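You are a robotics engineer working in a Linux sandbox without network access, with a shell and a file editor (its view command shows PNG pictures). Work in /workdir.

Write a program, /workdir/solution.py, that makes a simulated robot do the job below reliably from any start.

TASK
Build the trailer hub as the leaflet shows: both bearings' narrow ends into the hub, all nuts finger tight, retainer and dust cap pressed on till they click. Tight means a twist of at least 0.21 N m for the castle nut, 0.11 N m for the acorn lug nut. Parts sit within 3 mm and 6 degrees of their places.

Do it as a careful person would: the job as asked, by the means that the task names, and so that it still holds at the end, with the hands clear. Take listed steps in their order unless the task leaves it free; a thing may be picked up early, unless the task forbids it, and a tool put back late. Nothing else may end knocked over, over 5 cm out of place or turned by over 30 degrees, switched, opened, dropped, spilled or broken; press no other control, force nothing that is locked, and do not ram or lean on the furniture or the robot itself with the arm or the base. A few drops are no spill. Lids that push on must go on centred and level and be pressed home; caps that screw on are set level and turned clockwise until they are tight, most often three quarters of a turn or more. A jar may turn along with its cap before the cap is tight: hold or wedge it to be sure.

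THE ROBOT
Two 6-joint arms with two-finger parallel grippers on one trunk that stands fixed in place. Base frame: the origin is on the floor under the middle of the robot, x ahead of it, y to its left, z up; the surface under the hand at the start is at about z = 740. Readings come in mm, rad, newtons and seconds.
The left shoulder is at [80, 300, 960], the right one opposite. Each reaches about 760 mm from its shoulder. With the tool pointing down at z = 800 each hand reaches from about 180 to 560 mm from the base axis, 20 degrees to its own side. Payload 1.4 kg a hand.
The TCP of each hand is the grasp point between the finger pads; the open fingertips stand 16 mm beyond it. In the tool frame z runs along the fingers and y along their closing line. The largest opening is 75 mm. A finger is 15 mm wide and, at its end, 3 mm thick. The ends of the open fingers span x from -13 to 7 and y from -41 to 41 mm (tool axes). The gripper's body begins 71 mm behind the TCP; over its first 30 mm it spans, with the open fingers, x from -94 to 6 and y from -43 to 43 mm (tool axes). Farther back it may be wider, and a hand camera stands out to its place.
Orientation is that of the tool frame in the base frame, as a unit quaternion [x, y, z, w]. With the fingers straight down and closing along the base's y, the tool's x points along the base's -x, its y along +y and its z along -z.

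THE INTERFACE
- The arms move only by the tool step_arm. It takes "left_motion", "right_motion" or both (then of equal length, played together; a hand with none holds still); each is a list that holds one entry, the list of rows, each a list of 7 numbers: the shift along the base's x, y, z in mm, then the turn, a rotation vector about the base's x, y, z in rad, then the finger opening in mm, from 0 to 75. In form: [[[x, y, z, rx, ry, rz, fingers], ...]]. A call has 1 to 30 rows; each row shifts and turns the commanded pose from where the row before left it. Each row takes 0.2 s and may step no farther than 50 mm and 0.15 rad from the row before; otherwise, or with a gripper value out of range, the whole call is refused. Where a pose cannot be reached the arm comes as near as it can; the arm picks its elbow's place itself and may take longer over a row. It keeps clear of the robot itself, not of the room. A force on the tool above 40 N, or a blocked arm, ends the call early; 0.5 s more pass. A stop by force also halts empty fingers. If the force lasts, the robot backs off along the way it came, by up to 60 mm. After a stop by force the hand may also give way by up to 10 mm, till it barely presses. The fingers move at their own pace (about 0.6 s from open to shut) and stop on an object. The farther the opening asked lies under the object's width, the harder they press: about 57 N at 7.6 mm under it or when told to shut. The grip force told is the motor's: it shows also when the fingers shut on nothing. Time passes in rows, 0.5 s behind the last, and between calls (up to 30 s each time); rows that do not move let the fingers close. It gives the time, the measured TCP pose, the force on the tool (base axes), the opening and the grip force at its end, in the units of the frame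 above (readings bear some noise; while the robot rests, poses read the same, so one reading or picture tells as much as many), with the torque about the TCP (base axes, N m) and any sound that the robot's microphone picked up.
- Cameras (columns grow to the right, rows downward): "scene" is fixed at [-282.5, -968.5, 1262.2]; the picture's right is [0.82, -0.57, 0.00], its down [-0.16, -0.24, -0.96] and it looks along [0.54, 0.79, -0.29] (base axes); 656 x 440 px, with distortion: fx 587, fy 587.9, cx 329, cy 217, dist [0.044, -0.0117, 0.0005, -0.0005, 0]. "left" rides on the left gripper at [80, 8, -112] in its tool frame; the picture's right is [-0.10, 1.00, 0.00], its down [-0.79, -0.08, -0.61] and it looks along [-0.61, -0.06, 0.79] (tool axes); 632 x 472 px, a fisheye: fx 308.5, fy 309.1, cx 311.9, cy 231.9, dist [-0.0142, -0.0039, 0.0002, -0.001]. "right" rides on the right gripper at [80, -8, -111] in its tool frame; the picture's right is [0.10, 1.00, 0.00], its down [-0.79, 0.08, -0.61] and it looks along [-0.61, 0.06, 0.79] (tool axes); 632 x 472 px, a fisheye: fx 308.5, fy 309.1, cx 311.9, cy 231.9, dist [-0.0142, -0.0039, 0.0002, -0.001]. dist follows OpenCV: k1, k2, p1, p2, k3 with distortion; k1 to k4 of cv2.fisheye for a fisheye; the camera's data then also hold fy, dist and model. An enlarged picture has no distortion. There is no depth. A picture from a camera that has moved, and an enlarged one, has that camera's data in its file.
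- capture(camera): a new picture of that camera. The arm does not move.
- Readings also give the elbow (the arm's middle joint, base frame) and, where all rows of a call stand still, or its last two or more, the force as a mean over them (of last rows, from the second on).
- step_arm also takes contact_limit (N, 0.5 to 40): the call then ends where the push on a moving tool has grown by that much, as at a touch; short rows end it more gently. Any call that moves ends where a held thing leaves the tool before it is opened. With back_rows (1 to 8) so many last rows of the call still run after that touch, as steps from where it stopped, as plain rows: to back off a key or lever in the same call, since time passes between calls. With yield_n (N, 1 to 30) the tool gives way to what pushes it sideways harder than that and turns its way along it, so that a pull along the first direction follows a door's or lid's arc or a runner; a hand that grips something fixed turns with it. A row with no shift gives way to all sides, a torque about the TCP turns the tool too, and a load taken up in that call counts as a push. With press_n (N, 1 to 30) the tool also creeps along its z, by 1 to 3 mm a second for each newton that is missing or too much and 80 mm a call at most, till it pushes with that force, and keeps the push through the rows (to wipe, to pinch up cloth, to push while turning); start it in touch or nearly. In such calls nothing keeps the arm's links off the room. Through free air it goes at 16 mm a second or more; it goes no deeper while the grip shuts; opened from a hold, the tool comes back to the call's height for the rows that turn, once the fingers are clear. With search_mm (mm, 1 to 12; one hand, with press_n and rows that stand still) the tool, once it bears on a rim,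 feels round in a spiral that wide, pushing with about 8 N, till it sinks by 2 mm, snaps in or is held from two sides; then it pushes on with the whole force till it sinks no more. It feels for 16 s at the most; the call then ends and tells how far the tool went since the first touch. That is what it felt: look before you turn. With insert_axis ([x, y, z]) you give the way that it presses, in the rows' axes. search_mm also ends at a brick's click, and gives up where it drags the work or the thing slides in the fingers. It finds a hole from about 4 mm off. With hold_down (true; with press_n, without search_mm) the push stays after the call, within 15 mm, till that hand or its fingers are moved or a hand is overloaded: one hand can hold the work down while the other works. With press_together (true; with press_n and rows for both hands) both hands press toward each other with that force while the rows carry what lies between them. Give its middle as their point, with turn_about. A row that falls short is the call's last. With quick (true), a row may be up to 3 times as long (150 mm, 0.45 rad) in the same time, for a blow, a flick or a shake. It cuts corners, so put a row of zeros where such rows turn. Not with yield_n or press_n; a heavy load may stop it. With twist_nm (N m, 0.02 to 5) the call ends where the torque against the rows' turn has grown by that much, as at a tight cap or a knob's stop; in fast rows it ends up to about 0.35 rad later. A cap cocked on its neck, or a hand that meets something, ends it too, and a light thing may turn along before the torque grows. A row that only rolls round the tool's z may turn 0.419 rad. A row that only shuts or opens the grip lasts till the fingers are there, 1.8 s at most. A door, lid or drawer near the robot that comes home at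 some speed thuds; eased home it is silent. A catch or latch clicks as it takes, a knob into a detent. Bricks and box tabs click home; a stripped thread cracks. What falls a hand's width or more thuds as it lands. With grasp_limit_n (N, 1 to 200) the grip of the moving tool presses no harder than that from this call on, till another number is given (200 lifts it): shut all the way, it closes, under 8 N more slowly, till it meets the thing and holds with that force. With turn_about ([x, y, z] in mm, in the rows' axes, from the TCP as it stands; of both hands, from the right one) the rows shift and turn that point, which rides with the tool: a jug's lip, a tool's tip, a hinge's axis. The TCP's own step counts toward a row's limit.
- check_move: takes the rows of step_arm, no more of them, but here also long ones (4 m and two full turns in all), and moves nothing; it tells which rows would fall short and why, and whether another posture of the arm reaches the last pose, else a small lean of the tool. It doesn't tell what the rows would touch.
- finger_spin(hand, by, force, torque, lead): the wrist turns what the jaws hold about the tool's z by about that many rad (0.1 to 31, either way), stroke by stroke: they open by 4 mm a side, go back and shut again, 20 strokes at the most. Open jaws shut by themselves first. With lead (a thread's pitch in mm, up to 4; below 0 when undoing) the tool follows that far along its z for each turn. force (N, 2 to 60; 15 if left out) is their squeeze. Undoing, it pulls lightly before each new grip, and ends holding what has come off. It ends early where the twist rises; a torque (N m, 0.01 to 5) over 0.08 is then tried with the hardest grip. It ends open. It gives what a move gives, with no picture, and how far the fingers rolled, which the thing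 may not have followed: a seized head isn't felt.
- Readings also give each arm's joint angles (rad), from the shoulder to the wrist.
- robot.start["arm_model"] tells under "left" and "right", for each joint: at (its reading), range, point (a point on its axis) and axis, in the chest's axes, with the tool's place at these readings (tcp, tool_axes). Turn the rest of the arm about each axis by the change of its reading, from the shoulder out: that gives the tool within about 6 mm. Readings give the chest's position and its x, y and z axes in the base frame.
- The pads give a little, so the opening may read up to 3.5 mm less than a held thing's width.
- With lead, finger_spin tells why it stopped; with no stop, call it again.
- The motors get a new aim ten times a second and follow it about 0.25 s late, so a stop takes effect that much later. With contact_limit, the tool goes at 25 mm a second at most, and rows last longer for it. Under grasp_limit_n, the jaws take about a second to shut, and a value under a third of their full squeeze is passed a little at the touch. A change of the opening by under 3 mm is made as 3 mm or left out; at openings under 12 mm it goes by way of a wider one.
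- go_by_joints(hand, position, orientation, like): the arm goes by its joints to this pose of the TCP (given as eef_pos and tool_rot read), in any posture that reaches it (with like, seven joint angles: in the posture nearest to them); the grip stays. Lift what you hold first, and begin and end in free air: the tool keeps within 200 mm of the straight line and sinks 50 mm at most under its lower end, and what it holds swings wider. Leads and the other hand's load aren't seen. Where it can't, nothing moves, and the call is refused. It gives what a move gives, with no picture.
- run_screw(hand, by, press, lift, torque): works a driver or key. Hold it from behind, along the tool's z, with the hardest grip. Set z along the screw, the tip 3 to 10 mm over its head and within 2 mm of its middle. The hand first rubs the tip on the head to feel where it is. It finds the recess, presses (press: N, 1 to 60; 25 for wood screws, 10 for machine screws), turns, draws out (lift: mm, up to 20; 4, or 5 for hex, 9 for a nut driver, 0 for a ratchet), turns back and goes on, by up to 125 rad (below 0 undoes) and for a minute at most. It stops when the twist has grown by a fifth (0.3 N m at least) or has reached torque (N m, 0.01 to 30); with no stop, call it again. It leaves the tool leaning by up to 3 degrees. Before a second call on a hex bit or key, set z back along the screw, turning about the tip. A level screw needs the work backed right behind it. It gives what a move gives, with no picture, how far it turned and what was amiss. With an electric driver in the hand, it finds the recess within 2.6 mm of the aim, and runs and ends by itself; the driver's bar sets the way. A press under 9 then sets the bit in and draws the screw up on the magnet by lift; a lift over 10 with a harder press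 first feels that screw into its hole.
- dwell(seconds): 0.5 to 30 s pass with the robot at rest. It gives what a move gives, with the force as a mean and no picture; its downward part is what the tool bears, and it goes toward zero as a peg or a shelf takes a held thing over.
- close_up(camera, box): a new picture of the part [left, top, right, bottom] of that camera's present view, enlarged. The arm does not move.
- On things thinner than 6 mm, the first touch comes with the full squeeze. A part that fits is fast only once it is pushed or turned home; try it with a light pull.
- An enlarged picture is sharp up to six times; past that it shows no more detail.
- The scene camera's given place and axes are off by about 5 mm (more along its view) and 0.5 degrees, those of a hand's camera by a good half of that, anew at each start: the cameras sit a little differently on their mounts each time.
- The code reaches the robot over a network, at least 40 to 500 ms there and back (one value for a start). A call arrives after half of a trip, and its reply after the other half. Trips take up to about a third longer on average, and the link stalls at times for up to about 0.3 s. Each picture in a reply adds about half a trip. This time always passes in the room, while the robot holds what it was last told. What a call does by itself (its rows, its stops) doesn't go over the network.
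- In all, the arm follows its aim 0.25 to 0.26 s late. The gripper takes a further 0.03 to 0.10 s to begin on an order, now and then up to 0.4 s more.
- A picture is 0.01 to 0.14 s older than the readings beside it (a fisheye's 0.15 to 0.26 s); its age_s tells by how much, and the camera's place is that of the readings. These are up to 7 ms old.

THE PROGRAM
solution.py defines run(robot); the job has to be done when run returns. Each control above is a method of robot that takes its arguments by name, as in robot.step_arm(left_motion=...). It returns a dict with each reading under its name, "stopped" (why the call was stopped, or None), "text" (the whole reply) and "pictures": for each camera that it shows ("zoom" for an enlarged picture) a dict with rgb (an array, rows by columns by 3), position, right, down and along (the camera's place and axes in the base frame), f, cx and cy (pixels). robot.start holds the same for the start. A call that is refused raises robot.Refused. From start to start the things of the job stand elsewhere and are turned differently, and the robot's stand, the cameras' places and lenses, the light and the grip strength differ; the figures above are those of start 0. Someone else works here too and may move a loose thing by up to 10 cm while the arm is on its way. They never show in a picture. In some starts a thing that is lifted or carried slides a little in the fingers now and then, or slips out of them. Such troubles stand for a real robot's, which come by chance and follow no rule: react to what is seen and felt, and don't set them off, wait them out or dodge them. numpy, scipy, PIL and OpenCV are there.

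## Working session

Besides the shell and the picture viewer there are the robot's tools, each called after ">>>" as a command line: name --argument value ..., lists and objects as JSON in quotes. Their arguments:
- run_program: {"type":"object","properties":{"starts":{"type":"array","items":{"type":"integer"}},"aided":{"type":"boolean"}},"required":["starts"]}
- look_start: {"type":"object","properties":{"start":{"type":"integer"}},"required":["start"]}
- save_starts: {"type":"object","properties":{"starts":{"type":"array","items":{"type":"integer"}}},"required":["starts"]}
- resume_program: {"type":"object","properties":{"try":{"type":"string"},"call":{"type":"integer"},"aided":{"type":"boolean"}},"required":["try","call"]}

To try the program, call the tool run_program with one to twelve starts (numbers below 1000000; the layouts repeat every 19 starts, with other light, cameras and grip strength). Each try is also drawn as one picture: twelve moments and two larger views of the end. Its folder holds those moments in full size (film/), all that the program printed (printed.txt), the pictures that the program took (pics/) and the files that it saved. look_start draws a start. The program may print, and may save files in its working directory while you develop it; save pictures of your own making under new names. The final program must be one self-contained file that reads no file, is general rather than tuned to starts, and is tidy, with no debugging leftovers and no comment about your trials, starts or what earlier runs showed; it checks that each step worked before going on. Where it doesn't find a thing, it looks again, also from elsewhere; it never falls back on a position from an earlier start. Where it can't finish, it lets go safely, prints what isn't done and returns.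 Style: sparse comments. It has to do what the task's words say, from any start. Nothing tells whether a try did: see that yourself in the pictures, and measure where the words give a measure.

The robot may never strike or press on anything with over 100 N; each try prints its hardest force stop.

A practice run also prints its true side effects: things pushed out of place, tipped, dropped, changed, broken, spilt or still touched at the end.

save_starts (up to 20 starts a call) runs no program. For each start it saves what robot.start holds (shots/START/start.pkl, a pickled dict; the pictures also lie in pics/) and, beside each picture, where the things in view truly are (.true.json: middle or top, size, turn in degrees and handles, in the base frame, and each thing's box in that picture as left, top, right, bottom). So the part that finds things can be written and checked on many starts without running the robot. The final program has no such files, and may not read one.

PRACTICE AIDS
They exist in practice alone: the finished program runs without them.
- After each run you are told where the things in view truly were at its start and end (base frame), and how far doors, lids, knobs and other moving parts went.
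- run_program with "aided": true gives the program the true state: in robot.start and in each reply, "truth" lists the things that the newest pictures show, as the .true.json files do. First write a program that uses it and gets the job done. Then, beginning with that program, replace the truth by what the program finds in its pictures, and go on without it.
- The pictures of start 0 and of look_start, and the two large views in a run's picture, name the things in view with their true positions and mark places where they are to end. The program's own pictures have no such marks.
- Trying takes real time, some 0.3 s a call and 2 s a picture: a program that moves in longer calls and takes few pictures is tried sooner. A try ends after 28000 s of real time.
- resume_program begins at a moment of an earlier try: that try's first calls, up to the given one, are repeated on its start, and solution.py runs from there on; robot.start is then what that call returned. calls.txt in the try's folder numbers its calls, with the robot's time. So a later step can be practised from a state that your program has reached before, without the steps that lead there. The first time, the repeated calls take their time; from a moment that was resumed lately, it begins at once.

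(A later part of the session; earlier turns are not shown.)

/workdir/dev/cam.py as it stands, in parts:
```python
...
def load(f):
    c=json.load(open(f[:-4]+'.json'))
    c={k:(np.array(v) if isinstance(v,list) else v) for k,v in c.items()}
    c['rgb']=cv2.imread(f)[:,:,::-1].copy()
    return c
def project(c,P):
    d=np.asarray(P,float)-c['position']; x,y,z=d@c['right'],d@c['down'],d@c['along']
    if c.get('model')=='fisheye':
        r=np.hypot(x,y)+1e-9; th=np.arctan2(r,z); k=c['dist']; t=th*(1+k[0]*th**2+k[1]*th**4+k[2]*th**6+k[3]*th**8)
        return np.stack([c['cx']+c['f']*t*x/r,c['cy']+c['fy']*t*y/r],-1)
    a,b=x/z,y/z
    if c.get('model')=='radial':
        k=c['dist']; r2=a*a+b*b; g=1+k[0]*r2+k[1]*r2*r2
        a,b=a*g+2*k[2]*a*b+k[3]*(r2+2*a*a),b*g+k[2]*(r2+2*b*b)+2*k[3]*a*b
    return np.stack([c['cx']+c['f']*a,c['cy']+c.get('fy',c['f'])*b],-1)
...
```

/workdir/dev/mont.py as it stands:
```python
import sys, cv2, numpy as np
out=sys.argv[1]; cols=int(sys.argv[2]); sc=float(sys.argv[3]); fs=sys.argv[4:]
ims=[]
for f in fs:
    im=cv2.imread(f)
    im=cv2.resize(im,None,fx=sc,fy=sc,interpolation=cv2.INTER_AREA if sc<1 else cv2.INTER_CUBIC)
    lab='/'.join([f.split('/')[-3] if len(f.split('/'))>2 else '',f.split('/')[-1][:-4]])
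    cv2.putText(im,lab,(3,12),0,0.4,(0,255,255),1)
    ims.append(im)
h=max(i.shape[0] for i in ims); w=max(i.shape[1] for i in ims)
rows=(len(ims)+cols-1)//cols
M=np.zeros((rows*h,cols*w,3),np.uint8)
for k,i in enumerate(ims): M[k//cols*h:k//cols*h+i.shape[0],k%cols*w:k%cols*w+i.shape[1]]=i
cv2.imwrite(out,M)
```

>>> run_program --starts '[0]'

```text
start 0: the program ran to its end; ended at 72 s after 72 calls; force stops 0; side effects: none; picture: runs/006_start0/film.png
truly, at the start (base frame, mm): hub grease seal middle [276.0, -129.0, 745.0], turned -108.0 degrees; tapered hub bearing middle [454.0, -177.0, 757.0], turned -34.0 degrees; alloy wheel hub middle [389.0, 363.0, 777.0], turned 4.0 degrees; tapered hub bearing middle [350.0, -230.0, 757.0], turned -90.0 degrees; spindle washer middle [435.0, -240.0, 759.0], turned -90.0 degrees; castle nut middle [515.0, 171.0, 754.0], turned -21.0 degrees; nut retainer middle [519.0, 88.0, 754.0], turned 88.0 degrees; hub dust cap middle [280.0, 187.0, 758.0], turned -99.0 degrees; acorn lug nut middle [585.0, -192.0, 750.0], turned -145.0 degrees; acorn lug nut middle [582.0, -135.0, 750.0], turned 133.0 degrees; acorn lug nut middle [406.0, -10.0, 752.0], turned 123.0 degrees; acorn lug nut middle [369.0, -117.0, 760.0], turned 5.0 degrees; acorn lug nut middle [488.0, -303.0, 750.0], turned 100.0 degrees; hub parts board middle [425.0, -155.0, 749.0], turned -90.0 degrees; leaflet middle [753.0, 110.0, 873.0], turned -104.0 degrees
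truly, at the end (base frame, mm): hub grease seal middle [276.0, -129.0, 745.0], turned -108.0 degrees; tapered hub bearing middle [454.0, -177.0, 757.0], turned -34.0 degrees; alloy wheel hub middle [389.0, 363.0, 777.0], turned 4.0 degrees; tapered hub bearing middle [350.0, -230.0, 757.0], turned -90.0 degrees; spindle washer middle [435.0, -240.0, 759.0], turned -90.0 degrees; castle nut middle [515.0, 171.0, 754.0], turned -21.0 degrees; nut retainer middle [519.0, 88.0, 754.0], turned 88.0 degrees; hub dust cap middle [280.0, 187.0, 758.0], turned -99.0 degrees; acorn lug nut middle [585.0, -192.0, 750.0], turned -145.0 degrees; acorn lug nut middle [582.0, -135.0, 750.0], turned 133.0 degrees; acorn lug nut middle [406.0, -10.0, 752.0], turned 123.0 degrees; acorn lug nut middle [369.0, -117.0, 760.0], turned 5.0 degrees; acorn lug nut middle [488.0, -303.0, 750.0], turned 100.0 degrees; hub parts board middle [425.0, -155.0, 749.0], turned -90.0 degrees; leaflet middle [753.0, 110.0, 873.0], turned -104.0 degrees
```

```bash
cd /workdir; d=$(ls -d runs/*|tail -1); echo $d; cat $d/log.txt | cut -c1-170; ls $d/*.png | xargs -n1 basename | tr '\n' ' '
```

```text
runs/006_start0
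left t 1.1 cmd [380. 280. 960.] err [ 8.5  0.6 -9.8] rerr [-0.46 -1.49 -0.69] F [-0.2, -0.3, -0.8] T [0.04, -0.11, -0.04] w 75.0 None
left t 2.7 cmd [389. 363. 860.] err [ 1.5 -2.9  5.5] rerr [ 0.   -0.34  0.46] F [1.3, -0.6, 1.0] T [-0.02, 0.06, 0.03] w 75.0 None
left t 6.6 cmd [389. 363. 850.] err [-1.3 -2.6 -3.4] rerr [-0.33  1.3  -0.77] F [2.4, 1.3, -0.6] T [0.01, 0.02, -0.04] w 75.0 None
left t 10.6 cmd [320. 355. 870.] err [-0.5  0.6 -1.1] rerr [0.11 0.99 0.5 ] F [1.6, -0.3, 0.4] T [-0.01, 0.04, 0.02] w 75.0 None
left t 13.0 cmd [330. 300. 900.] err [ 9.7  0.6 -1.7] rerr [-0.69 -3.44 -1.03] F [-1.4, -0.2, 0.0] T [-0.04, 0.0, 0.02] w 75.0 None
left t 14.9 cmd [280. 187. 810.] err [ 3.3 -0.4  5.8] rerr [-0.52 -0.25 -0.15] F [0.2, -0.2, 0.8] T [0.04, 0.04, -0.05] w 75.0 None
left t 17.0 cmd [300. 200. 950.] err [ 7.4 -3.  -8.7] rerr [-0.69 -1.37 -2.06] F [0.2, 0.4, -0.3] T [-0.05, -0.03, 0.0] w 75.0 None
left t 18.9 cmd [410. 110. 930.] err [-1.1 -0.1  3.3] rerr [-0.77 -0.9   0.77] F [-4.1, 2.1, -1.6] T [-0.03, -0.02, 0.01] w 75.0 None
left t 21.5 cmd [350. 150. 900.] err [-2.1 -0.7 -1. ] rerr [0.05 1.53 0.39] F [0.8, -1.6, 0.6] T [-0.03, 0.01, -0.01] w 75.0 None
left t 25.2 cmd [400. 170. 940.] err [-3.5 -1.6  1.6] rerr [-1.02 -0.49  0.6 ] F [-2.7, 0.8, -1.2] T [-0.01, -0.02, 0.03] w 75.0 None
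left t 30.4 cmd [440. 100. 930.] err [-1.9 -2.9  5.2] rerr [-0.57 -0.12 -0.81] F [0.6, -0.9, 1.2] T [0.02, 0.04, -0.01] w 75.0 None
left t 33.3 cmd [400. 200. 960.] err [ 1.6 -6.8 -3.1] rerr [0.23 0.8  2.86] F [3.3, -0.5, 1.2] T [0.0, 0.05, 0.01] w 75.0 None
left t 34.6 cmd [400. 100. 960.] err [ 1.5 -0.1  2. ] rerr [-0.8  -1.26 -1.37] F [-3.7, 1.2, -2.8] T [0.02, -0.04, -0.05] w 75.0 None
right t 38.6 cmd [ 400. -150.  930.] err [-0.1 -3.7 -0.9] rerr [-1.08 -0.2  -1.22] F [-2.5, -0.5, -0.4] T [-0.02, 0.0, 0.0] w 75.0 None
left t 43.0 cmd [400. 100. 960.] err [-0.9  0.5 -5.8] rerr [0.65 1.3  1.09] F [2.7, -2.1, 1.2] T [0.01, 0.0, 0.02] w 75.0 None
left t 46.7 cmd [400. 300. 960.] err [-0.2 -0.7 -3.6] rerr [ 0.46  1.15 -1.95] F [2.7, 1.0, 0.7] T [-0.04, 0.0, 0.02] w 75.0 None
right t 50.0 cmd [ 400. -200.  900.] err [3.5 2.2 0.9] rerr [ 1.6  -1.83  2.18] F [-2.7, -1.9, 0.0] T [0.06, -0.02, 0.03] w 75.0 None
right t 51.7 cmd [ 454. -177.  807.] err [-5.4 -2.   3.4] rerr [ 0.24  0.73 -1.09] F [-2.7, -0.7, 0.2] T [0.02, 0.04, -0.03] w 75.0 None
right t 54.0 cmd [ 350. -230.  807.] err [-0.7  4.4 -5.2] rerr [ 0.    1.51 -0.28] F [2.1, 0.3, -0.9] T [0.01, 0.09, -0.03] w 75.0 None
right t 56.1 cmd [ 435. -240.  809.] err [0.9 3.2 4.1] rerr [ 0.49 -0.97 -0.39] F [-3.0, 0.0, -0.6] T [0.01, -0.01, -0.03] w 75.0 None
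right t 58.6 cmd [ 369. -117.  810.] err [-2.7 -1.6 -7.1] rerr [-0.24  1.59  0.53] F [1.9, 1.3, -1.3] T [0.01, 0.06, 0.03] w 75.0 None
right t 60.9 cmd [ 276. -129.  795.] err [ 0.  -2.1 -4.2] rerr [-0.32  1.34  0.06] F [2.1, 1.2, -0.6] T [0.0, 0.04, 0.03] w 75.0 None
right t 64.0 cmd [ 350. -330.  860.] err [-0.6 -1.3  0.2] rerr [-0.23 -0.34 -0.69] F [-1.7, 0.6, -0.1] T [0.01, -0.04, -0.03] w 75.0 None
right t 66.5 cmd [ 350. -330.  860.] err [-0.3 -1.2  0.2] rerr [-0.23 -0.46 -0.57] F [-1.8, 0.8, -0.2] T [-0.01, -0.03, -0.01] w 50.0 None
right t 69.0 cmd [ 350. -330.  860.] err [-0.1 -1.6  0.3] rerr [-0.23 -0.46 -0.57] F [-2.6, 0.0, -0.3] T [0.01, -0.01, -0.01] w 25.1 None
right t 71.6 cmd [ 350. -330.  860.] err [ 0.1 -1.6  0.3] rerr [-0.23 -0.46 -0.57] F [-2.0, -0.4, -0.3] T [-0.03, -0.04, -0.01] w 0.0 None
film.png s000_hubw.png s001_hub.png s002_hubc.png s003_hubw.png s004_hub.png s005_hubc.png s006_hubw.png s007_hub.png s008_hubc.png s009_capw.png s010_cap.png s011_standw.png s012_stand.png s013_standt.png s014_standw.png s015_stand.png s016_standt.png s017_standw.png s018_stand.png s019_standt.png s020_standw.png s021_stand.png s022_standt.png s023_gripw.png s024_grip.png s025_standside.png s026_gripw.png s027_grip.png s028_b1w.png s029_b1.png s030_b2w.png s031_b2.png s032_washw.png s033_wash.png s034_lugw.png s035_lug.png s036_sealw.png s037_seal.png s038_fingw.png s039_fing.png s040_fingw.png s041_fing.png s042_fingw.png s043_fing.png s044_fingw.png s045_fing.png 
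```

```bash
cd /workdir; d=runs/006_start0; python3 dev/mont.py /tmp/m.png 4 0.78 $d/s0{01,02,07,08,10,12,13,15,16,24,25,27}*.png;  python3 dev/mont.py /tmp/m2.png 4 0.78 $d/s0{29,31,33,35,37,38,39,44}*.png
```

```text
(no output)
```

View /tmp/m.png

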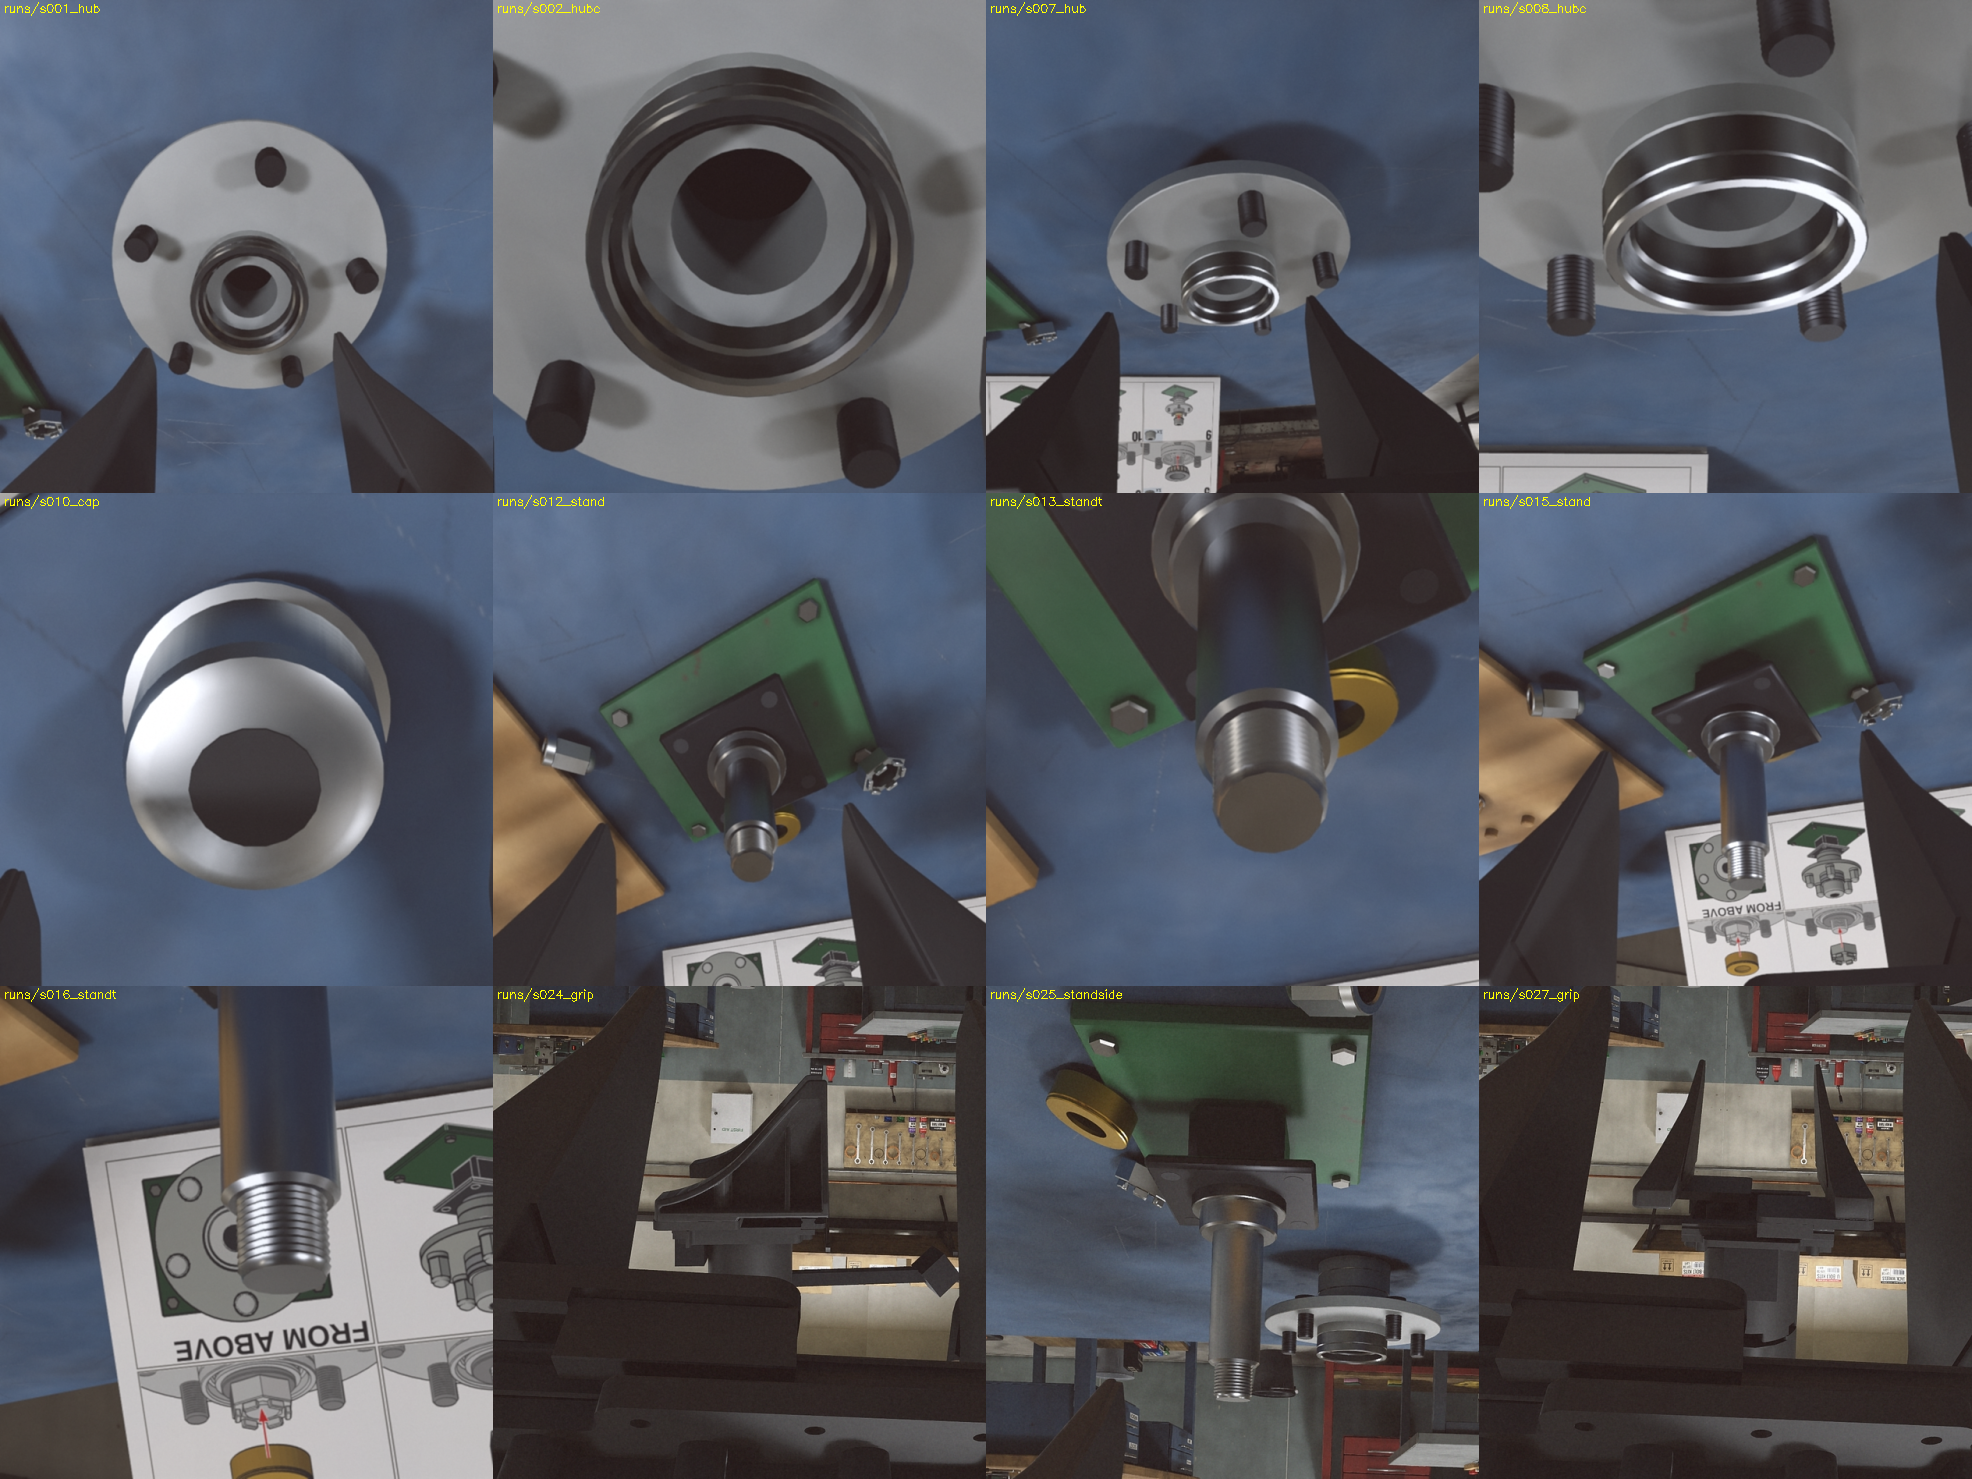

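View /tmp/m2.png

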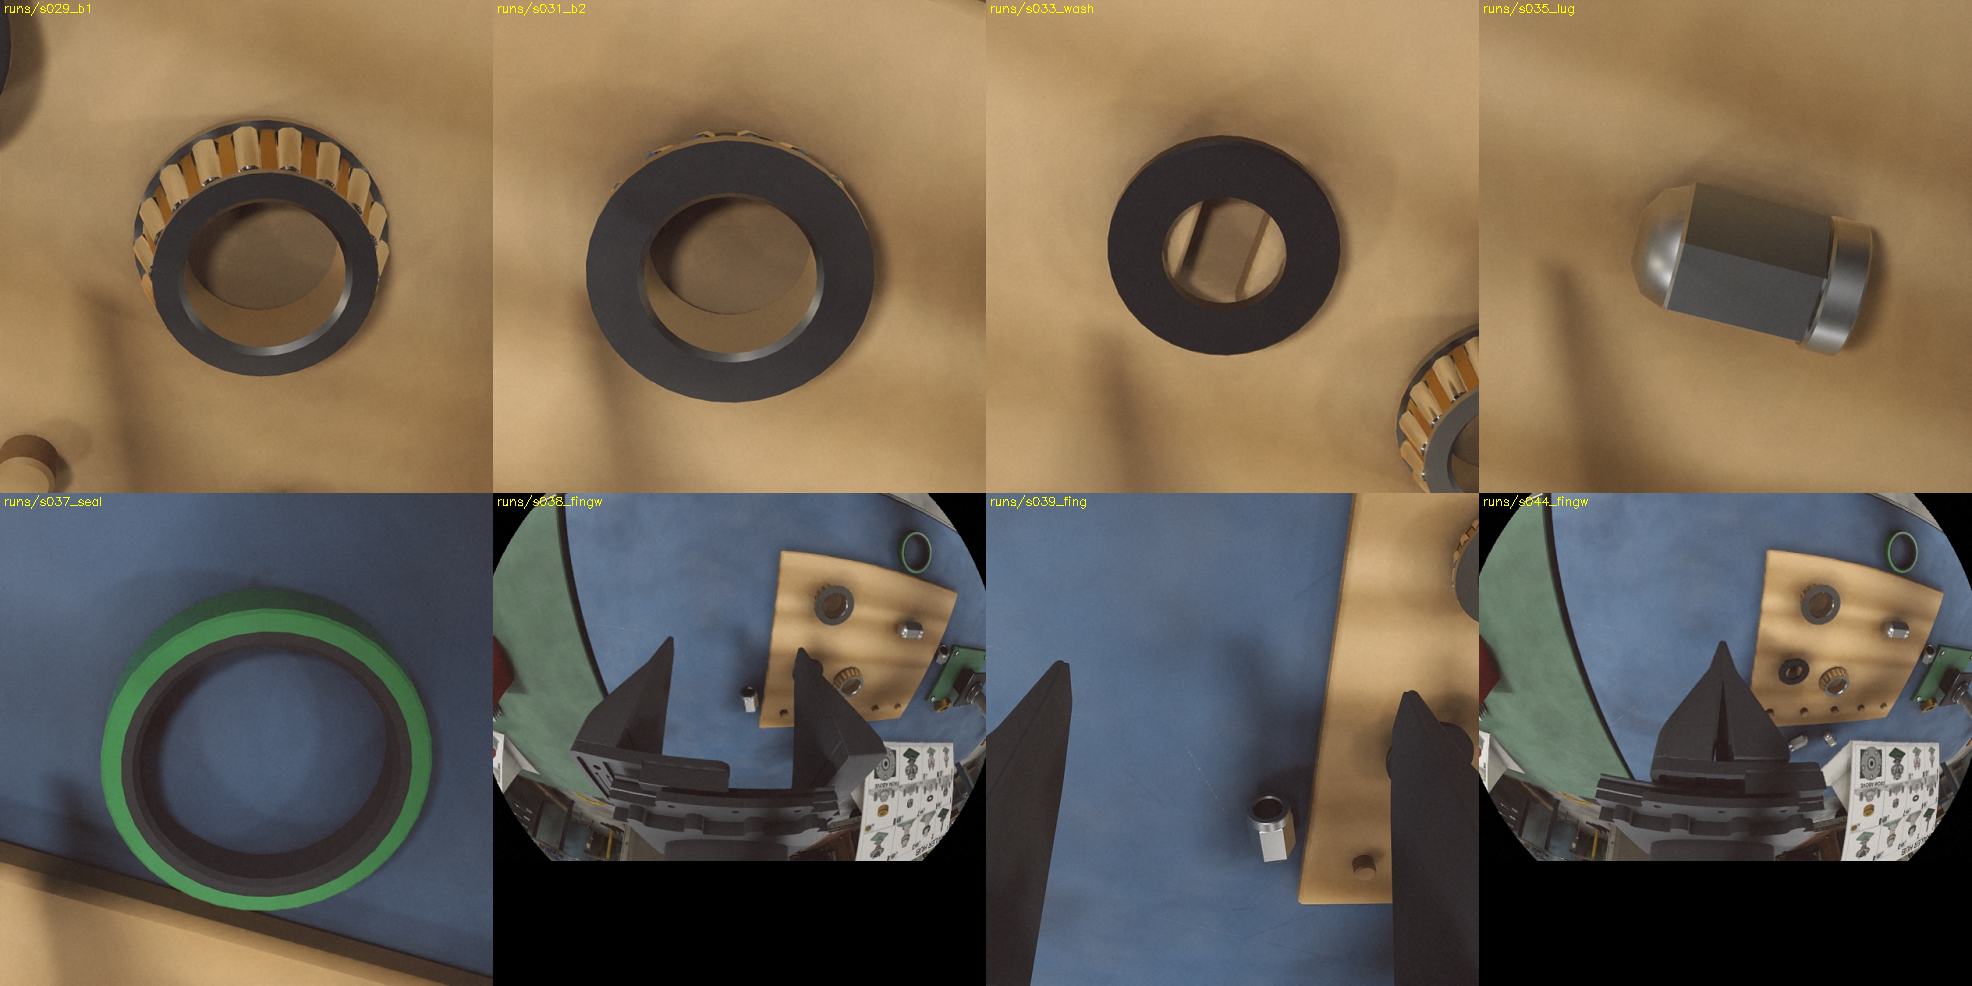

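```bash
cd /workdir; cat > dev/vis.py <<'E'
import cv2
import numpy as np
from scipy.spatial import ConvexHull
from scipy.spatial.transform import Rotation

cv2.setNumThreads(1)
X, Y, Z = np.eye(3)


def unit(v):
    return v / (np.linalg.norm(v, axis=-1, keepdims=True) + 1e-12)


def turn(vector):
    return Rotation.from_rotvec(vector).as_matrix()


def rotvec(matrix):
    return Rotation.from_matrix(matrix).as_rotvec()


def angle(a, b):
    return float(np.arccos(np.clip(unit(a) @ unit(b), -1, 1)))


def swing(a, b):
    """The least turn that takes direction a to direction b."""
    axis = np.cross(a, b)
    if np.linalg.norm(axis) < 1e-9:
        axis = np.cross(a, X if abs(unit(a)[0]) < 0.9 else Y)
    return turn(unit(axis) * angle(a, b))


class Pose:
    def __init__(self, p=(0, 0, 0), R=None):
        self.p = np.array(p, float)
        self.R = np.eye(3) if R is None else np.array(R, float)

    def __matmul__(self, other):
        if isinstance(other, Pose):
            return Pose(self.p + self.R @ other.p, self.R @ other.R)
        return np.asarray(other, float) @ self.R.T + self.p

    @property
    def inv(self):
        return Pose(-self.R.T @ self.p, self.R.T)

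    @property
    def axis(self):
        return self.R[:, 2]

    def shifted(self, d):
        return Pose(self.p + d, self.R)

    def turned(self, R, about=None):
        about = self.p if about is None else about
        return Pose(about + R @ (self.p - about), R @ self.R)


# ---------------------------------------------------------------- shapes

class Lathe:
    """A surface of revolution; the profile (r, z) runs with the solid on its left."""

    def __init__(self, profile, at=(0, 0), faint=(), step=2.0, solid=True):
        self.at, self.solid = np.array([*at, 0.0]), solid
        profile = np.array(profile, float)
        self.a, self.b = profile[:-1], profile[1:]
        along = unit(self.b - self.a)
        self.normal = np.c_[along[:, 1], -along[:, 0]]
        closed = np.allclose(profile[0], profile[-1])
        rings = []
        for i, (r, z) in enumerate(profile[:-1] if closed else profile):
            if r > 0:
                before = self.normal[i - 1 if i or closed else 0]
                after = self.normal[min(i, len(along) - 1)]
                count = int(np.clip(2 * np.pi * r / step, 12, 90))
                for t in np.arange(count) * 2 * np.pi / count:
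                    rings.append([r, z, np.cos(t), np.sin(t), *before, *after, i not in faint])
        self.rings = np.array(rings)
        walls = [(i, (k + 0.5) / n) for i, length in enumerate(np.linalg.norm(self.b - self.a, axis=1))
                 for n in [int(round(length / step))] for k in range(n) if abs(self.normal[i, 0]) > 0.2]
        self.wall = np.array([[*(self.a[i] + s * (self.b[i] - self.a[i])), *self.normal[i]]
                              for i, s in walls]).reshape(-1, 4)

    def edges(self, eye):
        eye = eye - self.at
        r, z, c, s, r1, z1, r2, z2, sharp = self.rings.T
        out, up = eye[0] * c + eye[1] * s - r, eye[2] - z
        front1, front2 = r1 * out + z1 * up > 0, r2 * out + z2 * up > 0
        keep = (front1 != front2) | ((sharp > 0) & front1)
        points, tangents = [np.c_[r * c, r * s, z][keep]], [np.c_[-s, c, 0 * s][keep]]
        r, z, nr, nz = self.wall.T
        cos = (r - nz / nr * (eye[2] - z)) / (np.hypot(*eye[:2]) + 1e-9)
        keep = (abs(cos) < 0.97) & (nr > 0)
        for sign in (1, -1):
            t = np.arctan2(eye[1], eye[0]) + sign * np.arccos(cos[keep])
            c, s = np.cos(t), np.sin(t)
            points.append(np.c_[(r[keep] + 0.01) * c, (r[keep] + 0.01) * s, z[keep]])
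            tangents.append(np.c_[-nz[keep] * c, -nz[keep] * s, nr[keep]])
        return np.vstack(points) + self.at, np.vstack(tangents)

    def hides(self, points, eye):
        if not self.solid:
            return np.zeros(len(points), bool)
        p, d = (points - self.at)[:, None], unit(eye - points)[:, None]
        nr, nz = self.normal.T
        level = abs(nr) < 1e-6
        gap = (self.normal * self.a).sum(1) - nz * p[..., 2]
        rate = nz * d[..., 2]
        qa = nr ** 2 * (d[..., :2] ** 2).sum(-1) - rate ** 2
        qb = nr ** 2 * (p[..., :2] * d[..., :2]).sum(-1) + gap * rate
        qc = nr ** 2 * (p[..., :2] ** 2).sum(-1) - gap ** 2
        root = qb ** 2 - qa * qc
        hidden = np.zeros(len(points), bool)
        span = self.b - self.a
        with np.errstate(all="ignore"):
            for sign in (1, -1):
                t = np.where(level, gap / rate, (sign * np.sqrt(root) - qb) / qa)
                r = np.hypot(p[..., 0] + t * d[..., 0], p[..., 1] + t * d[..., 1]) - self.a[:, 0]
                z = p[..., 2] + t * d[..., 2] - self.a[:, 1]
                s = (r * span[:, 0] + z * span[:, 1]) / (span ** 2).sum(1)
                hidden |= ((t > 0.4) & (s >= 0) & (s <= 1) & (abs(r * nr + z * nz) < 0.05)).any(1)
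        return hidden


class Block:
    """A convex solid given by its corners."""

    def __init__(self, corners, step=2.0, solid=True, drawn=True):
        corners = np.array(corners, float)
        hull = ConvexHull(corners)
        self.corners, self.solid = corners, solid
        self.planes = np.unique(hull.equations.round(5), axis=0)
        samples = []
        for i, face in enumerate(hull.simplices if drawn else []):
            for k, j in enumerate(hull.neighbors[i]):
                n1, n2 = hull.equations[i, :3], hull.equations[j, :3]
                if j > i and n1 @ n2 < 0.999:
                    a, b = corners[np.delete(face, k)]
                    n = int(np.linalg.norm(b - a) / step)
                    samples += [[*(a + (m + 0.5) / n * (b - a)), *unit(b - a), *n1, *n2] for m in range(n)]
        self.samples = np.array(samples).reshape(-1, 4, 3)

    def edges(self, eye):
        p, tangent, n1, n2 = self.samples.transpose(1, 0, 2)
        keep = (((eye - p) * n1).sum(1) > 0) | (((eye - p) * n2).sum(1) > 0)
        return p[keep], tangent[keep]

    def hides(self, points, eye, margin=-0.05):
        if not self.solid:
            return np.zeros(len(points), bool)
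        height = points @ self.planes[:, :3].T + self.planes[:, 3] - margin
        rate = (eye - points) @ self.planes[:, :3].T + 1e-9
        t = -height / rate
        return np.where(rate < 0, t, 0).max(1).clip(0) < np.where(rate > 0, t, 1).min(1).clip(None, 1)


def prism(outline, z0, z1, at=(0, 0), **kw):
    return Block([(x + at[0], y + at[1], z) for x, y in outline for z in (z0, z1)], **kw)


def polygon(radius, n, phase=0.0):
    return [(radius * np.cos(t), radius * np.sin(t)) for t in phase + np.arange(n) * 2 * np.pi / n]


def rectangle(a, b):
    return [(a, b), (-a, b), (-a, -b), (a, -b)]


def outline_of(shape, pose, eye, others=()):
    """The edge points and tangents of a shape that can be seen from eye, in the shape's frame."""
    local = pose.inv @ eye
    points, tangents = map(np.vstack, zip(*(piece.edges(local) for piece in shape)))
    for pieces, where in [(shape, pose), *others]:
        into, seen_from = where.inv @ pose, where.inv @ eye
        for piece in pieces:
            keep = ~piece.hides(into @ points, seen_from)
            points, tangents = points[keep], tangents[keep]
    return points, tangents


# ---------------------------------------------------------------- pictures

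class Picture:
    """A picture with its camera at pose (x right, y down, z along the view)."""

    def __init__(self, data, pose):
        self.rgb, self.pose = np.ascontiguousarray(data["rgb"]), pose
        self.f = np.array([data["f"], data.get("fy", data["f"])])
        self.centre = np.array([data["cx"], data["cy"]])
        self.dist = data["dist"] if data.get("model") == "fisheye" else None

    def project(self, points):
        v = self.pose.inv @ points
        if self.dist is None:
            return self.centre + self.f * v[..., :2] / np.maximum(v[..., 2:], 1e-3)
        r = np.hypot(v[..., 0], v[..., 1]) + 1e-9
        t = np.arctan2(r, v[..., 2])
        k = self.dist
        t = np.where(t < 1.05, t * (1 + t * t * (k[0] + t * t * (k[1] + t * t * (k[2] + t * t * k[3])))), 9)
        return self.centre + self.f * v[..., :2] * (t / r)[..., None]

    def sample(self, points, grain):
        """The colours at an array of points about grain mm apart, and where they are known."""
        uv = self.project(points).astype(np.float32)
        shrink = grain * self.f[0] / np.linalg.norm(points[len(points) // 2, points.shape[1] // 2] - self.pose.p)
        rgb = cv2.GaussianBlur(self.rgb, (0, 0), 0.45 * shrink) if shrink > 1.3 else self.rgb
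        known = ((uv > 1) & (uv < np.array(rgb.shape[1::-1]) - 2)).all(-1)
        return cv2.remap(rgb, uv, None, cv2.INTER_LINEAR, borderMode=cv2.BORDER_REPLICATE), known


class Patch:
    """The part of a picture round a point, seen squarely, at grain mm a pixel."""

    def __init__(self, picture, point, half, grain):
        eye = picture.pose.p
        self.pose = Pose(eye, swing(picture.pose.axis, point - eye) @ picture.pose.R)
        distance = np.linalg.norm(point - eye)
        self.grain, self.f, self.half = grain, distance / grain, int(half / grain)
        u, v = np.meshgrid(*2 * [np.arange(-self.half, self.half + 1) * grain])
        self.rgb, self.known = picture.sample(self.pose @ np.dstack([u, v, 0 * u + distance]), grain)
        tone = cv2.GaussianBlur(np.log(self.rgb.astype(np.float32) + 20), (0, 0), 0.8)
        gx, gy = (cv2.Sobel(tone, -1, i, 1 - i, scale=1 / 8) for i in (1, 0))
        self.tensor = np.dstack([(a * b).sum(2) for a, b in ((gx, gx), (gx, gy), (gy, gy))])
        self.tensor *= self.known[..., None]

    def project(self, points, tangents):
        v, t = self.pose.inv @ points, tangents @ self.pose.R
        xy = v[:, :2] / v[:, 2:]
        along = unit(t[:, :2] - xy * t[:, 2:])
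        return self.half + self.f * xy, np.c_[-along[:, 1], along[:, 0]], v

    def covers(self, uv):
        i = np.clip(uv.round().astype(int), 0, 2 * self.half)
        return self.known[i[:, 1], i[:, 0]] & (abs(uv - self.half).max(1) < self.half - 1)

    @staticmethod
    def across(tensor, nx, ny):
        xx, xy, yy = np.moveaxis(tensor, -1, 0)
        energy = xx * nx * nx + 2 * xy * nx * ny + yy * ny * ny
        return np.sqrt(np.maximum(energy - 4 * (xx + yy - energy), 0))

    def profiles(self, uv, normal, offsets):
        at = (uv[:, None] + normal[:, None] * offsets[:, None]).astype(np.float32)
        return self.across(cv2.remap(self.tensor, at, None, cv2.INTER_LINEAR), normal[:, :1], normal[:, 1:])

    def responses(self):
        if not hasattr(self, "maps"):
            t = np.arange(12) * np.pi / 12
            self.maps = np.array([cv2.GaussianBlur(edginess(self.across(self.tensor, np.cos(a), np.sin(a)), 0.05),
                                                   (0, 0), 0.8) for a in t], np.float32)
        return self.maps


def edginess(strength, half=0.03):
    return strength ** 2 / (strength ** 2 + half ** 2)


def search(patch, shape, pose, reach, others=(), count=1, samples=150):
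    """Slide a shape across the patch by up to reach mm; gives the best (score, pose) pairs."""
    points, tangents = outline_of(shape, pose, patch.pose.p, others)
    if len(points) < 12:
        return []
    pick = np.linspace(0, len(points) - 1, min(samples, len(points))).astype(int)
    uv, normal, _ = patch.project(pose @ points[pick], tangents[pick] @ pose.R.T)
    n = max(1, int(reach / patch.grain))
    bins = np.round(np.arctan2(normal[:, 1], normal[:, 0]) / np.pi * 12).astype(int) % 12
    maps, total = patch.responses(), np.zeros((2 * n + 1, 2 * n + 1), np.float32)
    for (u, v), b in zip(uv.round().astype(int).tolist(), bins):
        u0, v0 = max(0, n - u), max(0, n - v)
        part = maps[b, max(0, v - n):max(0, v + n + 1), max(0, u - n):max(0, u + n + 1)]
        total[v0:v0 + part.shape[0], u0:u0 + part.shape[1]] += part
    peaks = np.argwhere(total == cv2.dilate(total, np.ones((5, 5))))
    peaks = peaks[np.argsort(-total[tuple(peaks.T)])[:count]]
    scale = (patch.pose.inv @ pose.p)[2] / patch.f
    return [(total[v, u] / len(pick), pose.shifted(patch.pose.R @ [u - n, v - n, 0] * scale)) for v, u in peaks]


def refine(patch, shape, pose, prior, slack, others=(), reaches=(5, 4, 3, 2, 2)):
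    """Pull a shape's edges onto those of the patch, held to prior within slack (mm, rad)."""
    stiff = np.repeat(1 / np.array(slack, float) ** 2, 3)
    points, tangents = outline_of(shape, pose, patch.pose.p, others)
    if len(points) < 12:
        return pose
    for reach in reaches:
        uv, normal, v = patch.project(pose @ points, tangents @ pose.R.T)
        offsets = np.arange(-reach - 1, reach + 1.1, 0.5)
        g = patch.profiles(uv, normal, offsets)
        left, mid, right = g[:, :-2], g[:, 1:-1], g[:, 2:]
        shift = offsets[1:-1] + 0.25 * (left - right) / np.minimum(left - 2 * mid + right, -1e-9)
        worth = edginess(mid) * ((mid > left) & (mid >= right))
        shift = np.where(worth > 0, shift, 99)
        push = patch.f / v[:, 2:] * np.c_[normal, -(normal * v[:, :2]).sum(1) / v[:, 2]] @ patch.pose.R.T
        J = np.c_[push, np.cross(points @ pose.R.T, push)]
        off = np.r_[pose.p - prior.p, rotvec(pose.R @ prior.R.T)]
        step = np.zeros(6)
        for width in (0.7 * reach, 0.5 * reach, 0.4 * reach):
            w = worth * np.exp(-0.5 * ((shift - (J @ step)[:, None]) / width) ** 2)
            w /= (w.sum(1, keepdims=True) + 0.15) * (2 * width) ** 2
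            step = np.linalg.solve(J.T * w.sum(1) @ J + np.diag(stiff), J.T @ (w * shift).sum(1) - stiff * off)
        pose = Pose(pose.p + step[:3], turn(step[3:]) @ pose.R)
    return pose


def match(patch, shape, pose, others=()):
    """The share of a shape's visible edges that lie on edges of the patch, and their number."""
    points, tangents = outline_of(shape, pose, patch.pose.p, others)
    uv, normal, _ = patch.project(pose @ points, tangents @ pose.R.T)
    inside = patch.covers(uv)
    if inside.sum() < 12:
        return 0.0, 0
    g = patch.profiles(uv[inside], normal[inside], np.arange(-2, 2.1, 0.5))
    peak = g[:, 2:-2].max(1)
    return float((edginess(peak) * (peak >= g.max(1) * 0.97)).mean()), int(inside.sum())
E
cat > dev/vtool.py <<'E'
from vis import *
import pickle,glob
np.set_printoptions(precision=2, suppress=True, linewidth=200)
def pic(f):
    c=pickle.load(open(f,'rb'))
    M=np.array([c['right'],c['down'],c['along']]).T; u,_,v=np.linalg.svd(M)
    p=Picture(c,Pose(c['position'],u@v)); p.data=c
    return p
def draw(patch,items,scale=1,label=''):
    im=cv2.resize(patch.rgb[:,:,::-1].copy(),None,fx=scale,fy=scale,interpolation=cv2.INTER_CUBIC)
    for it in items:
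        shape,pose=it[:2]; others=it[2] if len(it)>2 else ()
        P,T=outline_of(shape,pose,patch.pose.p,others)
        uv,n,_=patch.project(pose@P,T@pose.R.T)
        for (u,v),(a,b) in zip((uv+.5)*scale-.5,n):
            cv2.line(im,(int((u-b*1.5)*16),int((v+a*1.5)*16)),(int((u+b*1.5)*16),int((v-a*1.5)*16)),it[3] if len(it)>3 else (0,0,255),1,cv2.LINE_AA,4)
    cv2.putText(im,label,(3,14),0,0.45,(0,255,255),1)
    return im
def sheet(ims,cols,f='/tmp/m.png',size=None):
    if size: ims=[cv2.resize(i,(size,int(size*i.shape[0]/i.shape[1])),interpolation=cv2.INTER_AREA) for i in ims]
    h=max(i.shape[0] for i in ims); w=max(i.shape[1] for i in ims)
    M=np.zeros(((len(ims)+cols-1)//cols*h,cols*w,3),np.uint8)
    for k,i in enumerate(ims): M[k//cols*h:k//cols*h+i.shape[0],k%cols*w:k%cols*w+i.shape[1]]=i
    cv2.imwrite(f,M)
def ringmap(patch,pose,rs,zs):
    t=np.arange(120)*2*np.pi/120
    out=np.zeros((len(zs),len(rs)))
    for i,z in enumerate(zs):
        P=np.stack([rs[:,None]*np.cos(t),rs[:,None]*np.sin(t),np.full((len(rs),120),z)],-1).reshape(-1,3)
        T=np.tile(np.c_[-np.sin(t),np.cos(t),0*t],(len(rs),1))
        uv,n,_=patch.project(pose@P,T@pose.R.T)
        g=patch.profiles(uv,n,np.array([-1.,0,1]))
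        out[i]=(edginess(g[:,1],0.02)*(g[:,1]>=g.max(1))).reshape(len(rs),120).mean(1)
    return out
def peaks(m,rs,zs,thr=0.25,k=7):
    m=m.astype(np.float32); pk=np.argwhere((m==cv2.dilate(m,np.ones((k,k))))&(m>thr))
    return sorted([(round(float(rs[j]),2),round(float(zs[i]),2),round(float(m[i,j]),2)) for i,j in pk],key=lambda a:-a[2])
E
cat > /tmp/a.py <<'E'
import sys; sys.path.insert(0,'/workdir/dev')
from vtool import *
import time
D='/workdir/runs/006_start0/'
FL=turn(np.pi*X)
M={
'b1':([Lathe([(12.8,0),(21.5,0),(21.5,1.5),(17.3,14),(12.8,14),(12.8,0)])],Pose([454,-177,750]),'s029_b1'),
'b2':([Lathe([(12.8,0),(21.5,0),(21.5,1.5),(17.3,14),(12.8,14),(12.8,0)])],Pose([350,-230,764],FL),'s031_b2'),
'wash':([Lathe([(10,0),(18.5,0),(18.5,3),(10,3),(10,0)])],Pose([435,-240,758]),'s033_wash'),
'seal':([Lathe([(20,0),(25,0),(25,10),(22,10),(20,10),(20,0)])],Pose([276,-129,740]),'s037_seal'),
'cap':([Lathe([(24,0),(24,6),(27.5,6),(27.5,8),(24,8),(24,28),(21,33),(11,36),(0,36)],faint=(6,))],Pose([280,187,740]),'s010_cap'),
'hub':([Lathe([(71.5,47),(71.5,55),(27.5,55),(27.5,75),(24,75),(24,60),(15,60),(15,0)],step=3)],Pose([389,363,740]),'s001_hub'),
}
ims=[]
for k,(sh,p0,f) in M.items():
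    P=pic(D+f+'.pkl'); big=k=='hub'
    c=p0@[0,0,55 if big else 20 if k=='cap' else 7]
    t=time.time()
    pa=Patch(P,c,110 if big else 50,1.2 if big else 0.6)
    s,p=search(pa,sh,p0,20)[0]
    p=refine(pa,sh,p,p0,(10,0.06))
    pa=Patch(P,p@(p0.inv@c),85 if big else 35,0.3 if big else 0.15)
    p=refine(pa,sh,p,p0,(10,0.06))
    print(k,s,match(pa,sh,p),p.p-p0.p,np.degrees(rotvec(p.R@p0.R.T)),time.time()-t)
    ims.append(draw(pa,[(sh,p)],1,k))
    rs=np.arange(8,30,0.1); zs=np.arange(-5,80 if big else 40,0.2)
    print('  ',peaks(ringmap(pa,p,rs,zs),rs,zs)[:10])
sheet(ims,3)
E
python3 /tmp/a.py
```

```text
b1 0.54774827 (0.4728543452542426, 201) [-2.86  1.23  5.75] [ 0.28 -4.51 -0.55] 0.08046126365661621
   [(12.8, 12.2, 0.57), (18.0, 12.8, 0.45), (18.3, 12.0, 0.43), (21.4, 1.2, 0.41), (14.0, 13.0, 0.4), (13.0, 14.8, 0.39), (21.5, -1.0, 0.35), (17.8, 15.6, 0.35), (13.4, 14.2, 0.32), (12.8, 14.0, 0.31)]
b2 0.7051322 (0.6924094281738308, 156) [-1.77 -2.82  3.71] [-1.18 -3.42 -0.26] 0.07029914855957031
   [(13.0, 0.8, 0.6), (21.5, 0.0, 0.55), (13.8, -1.2, 0.43), (21.4, -1.8, 0.4), (13.0, 14.4, 0.37), (13.3, -1.6, 0.36)]
wash 0.8614775 (0.8543826326744549, 133) [-3.83 -3.53  3.93] [-2.   -0.73  0.27] 0.06849956512451172
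   [(18.6, 2.6, 0.93), (9.9, 3.2, 0.88), (9.9, 0.2, 0.4), (9.3, 1.6, 0.37), (18.6, 0.6, 0.34)]
seal 0.7442577 (0.6679314051703538, 284) [-2.73  1.75  5.59] [-0.94 -1.98  0.28] 0.06106138229370117
   [(22.0, 10.2, 0.82), (25.0, 9.6, 0.79), (20.3, 10.0, 0.78), (19.3, 9.0, 0.7), (24.5, 10.4, 0.41), (25.0, 0.4, 0.36), (19.3, 1.2, 0.35), (20.7, 6.6, 0.3), (20.9, 12.0, 0.29), (16.2, 6.4, 0.27)]
cap 0.6894675 (0.4076899333372501, 236) [2.29 0.99 1.36] [-0.85 -7.61  0.26] 0.058889150619506836
   [(10.9, 36.0, 0.3), (25.0, 25.4, 0.27), (11.3, 35.0, 0.26)]
hub 0.7324082 (0.476822962846397, 321) [-4.66  2.05 -3.71] [ 0.12  1.82 -0.54] 0.10608243942260742
   [(14.4, 62.4, 0.6), (21.7, 63.0, 0.55), (22.7, 72.2, 0.54), (29.0, 76.8, 0.5), (25.4, 75.6, 0.46), (24.4, 77.0, 0.46), (23.6, 70.8, 0.44), (28.4, 77.6, 0.43), (22.1, 70.2, 0.42), (25.8, 77.8, 0.42)]
```

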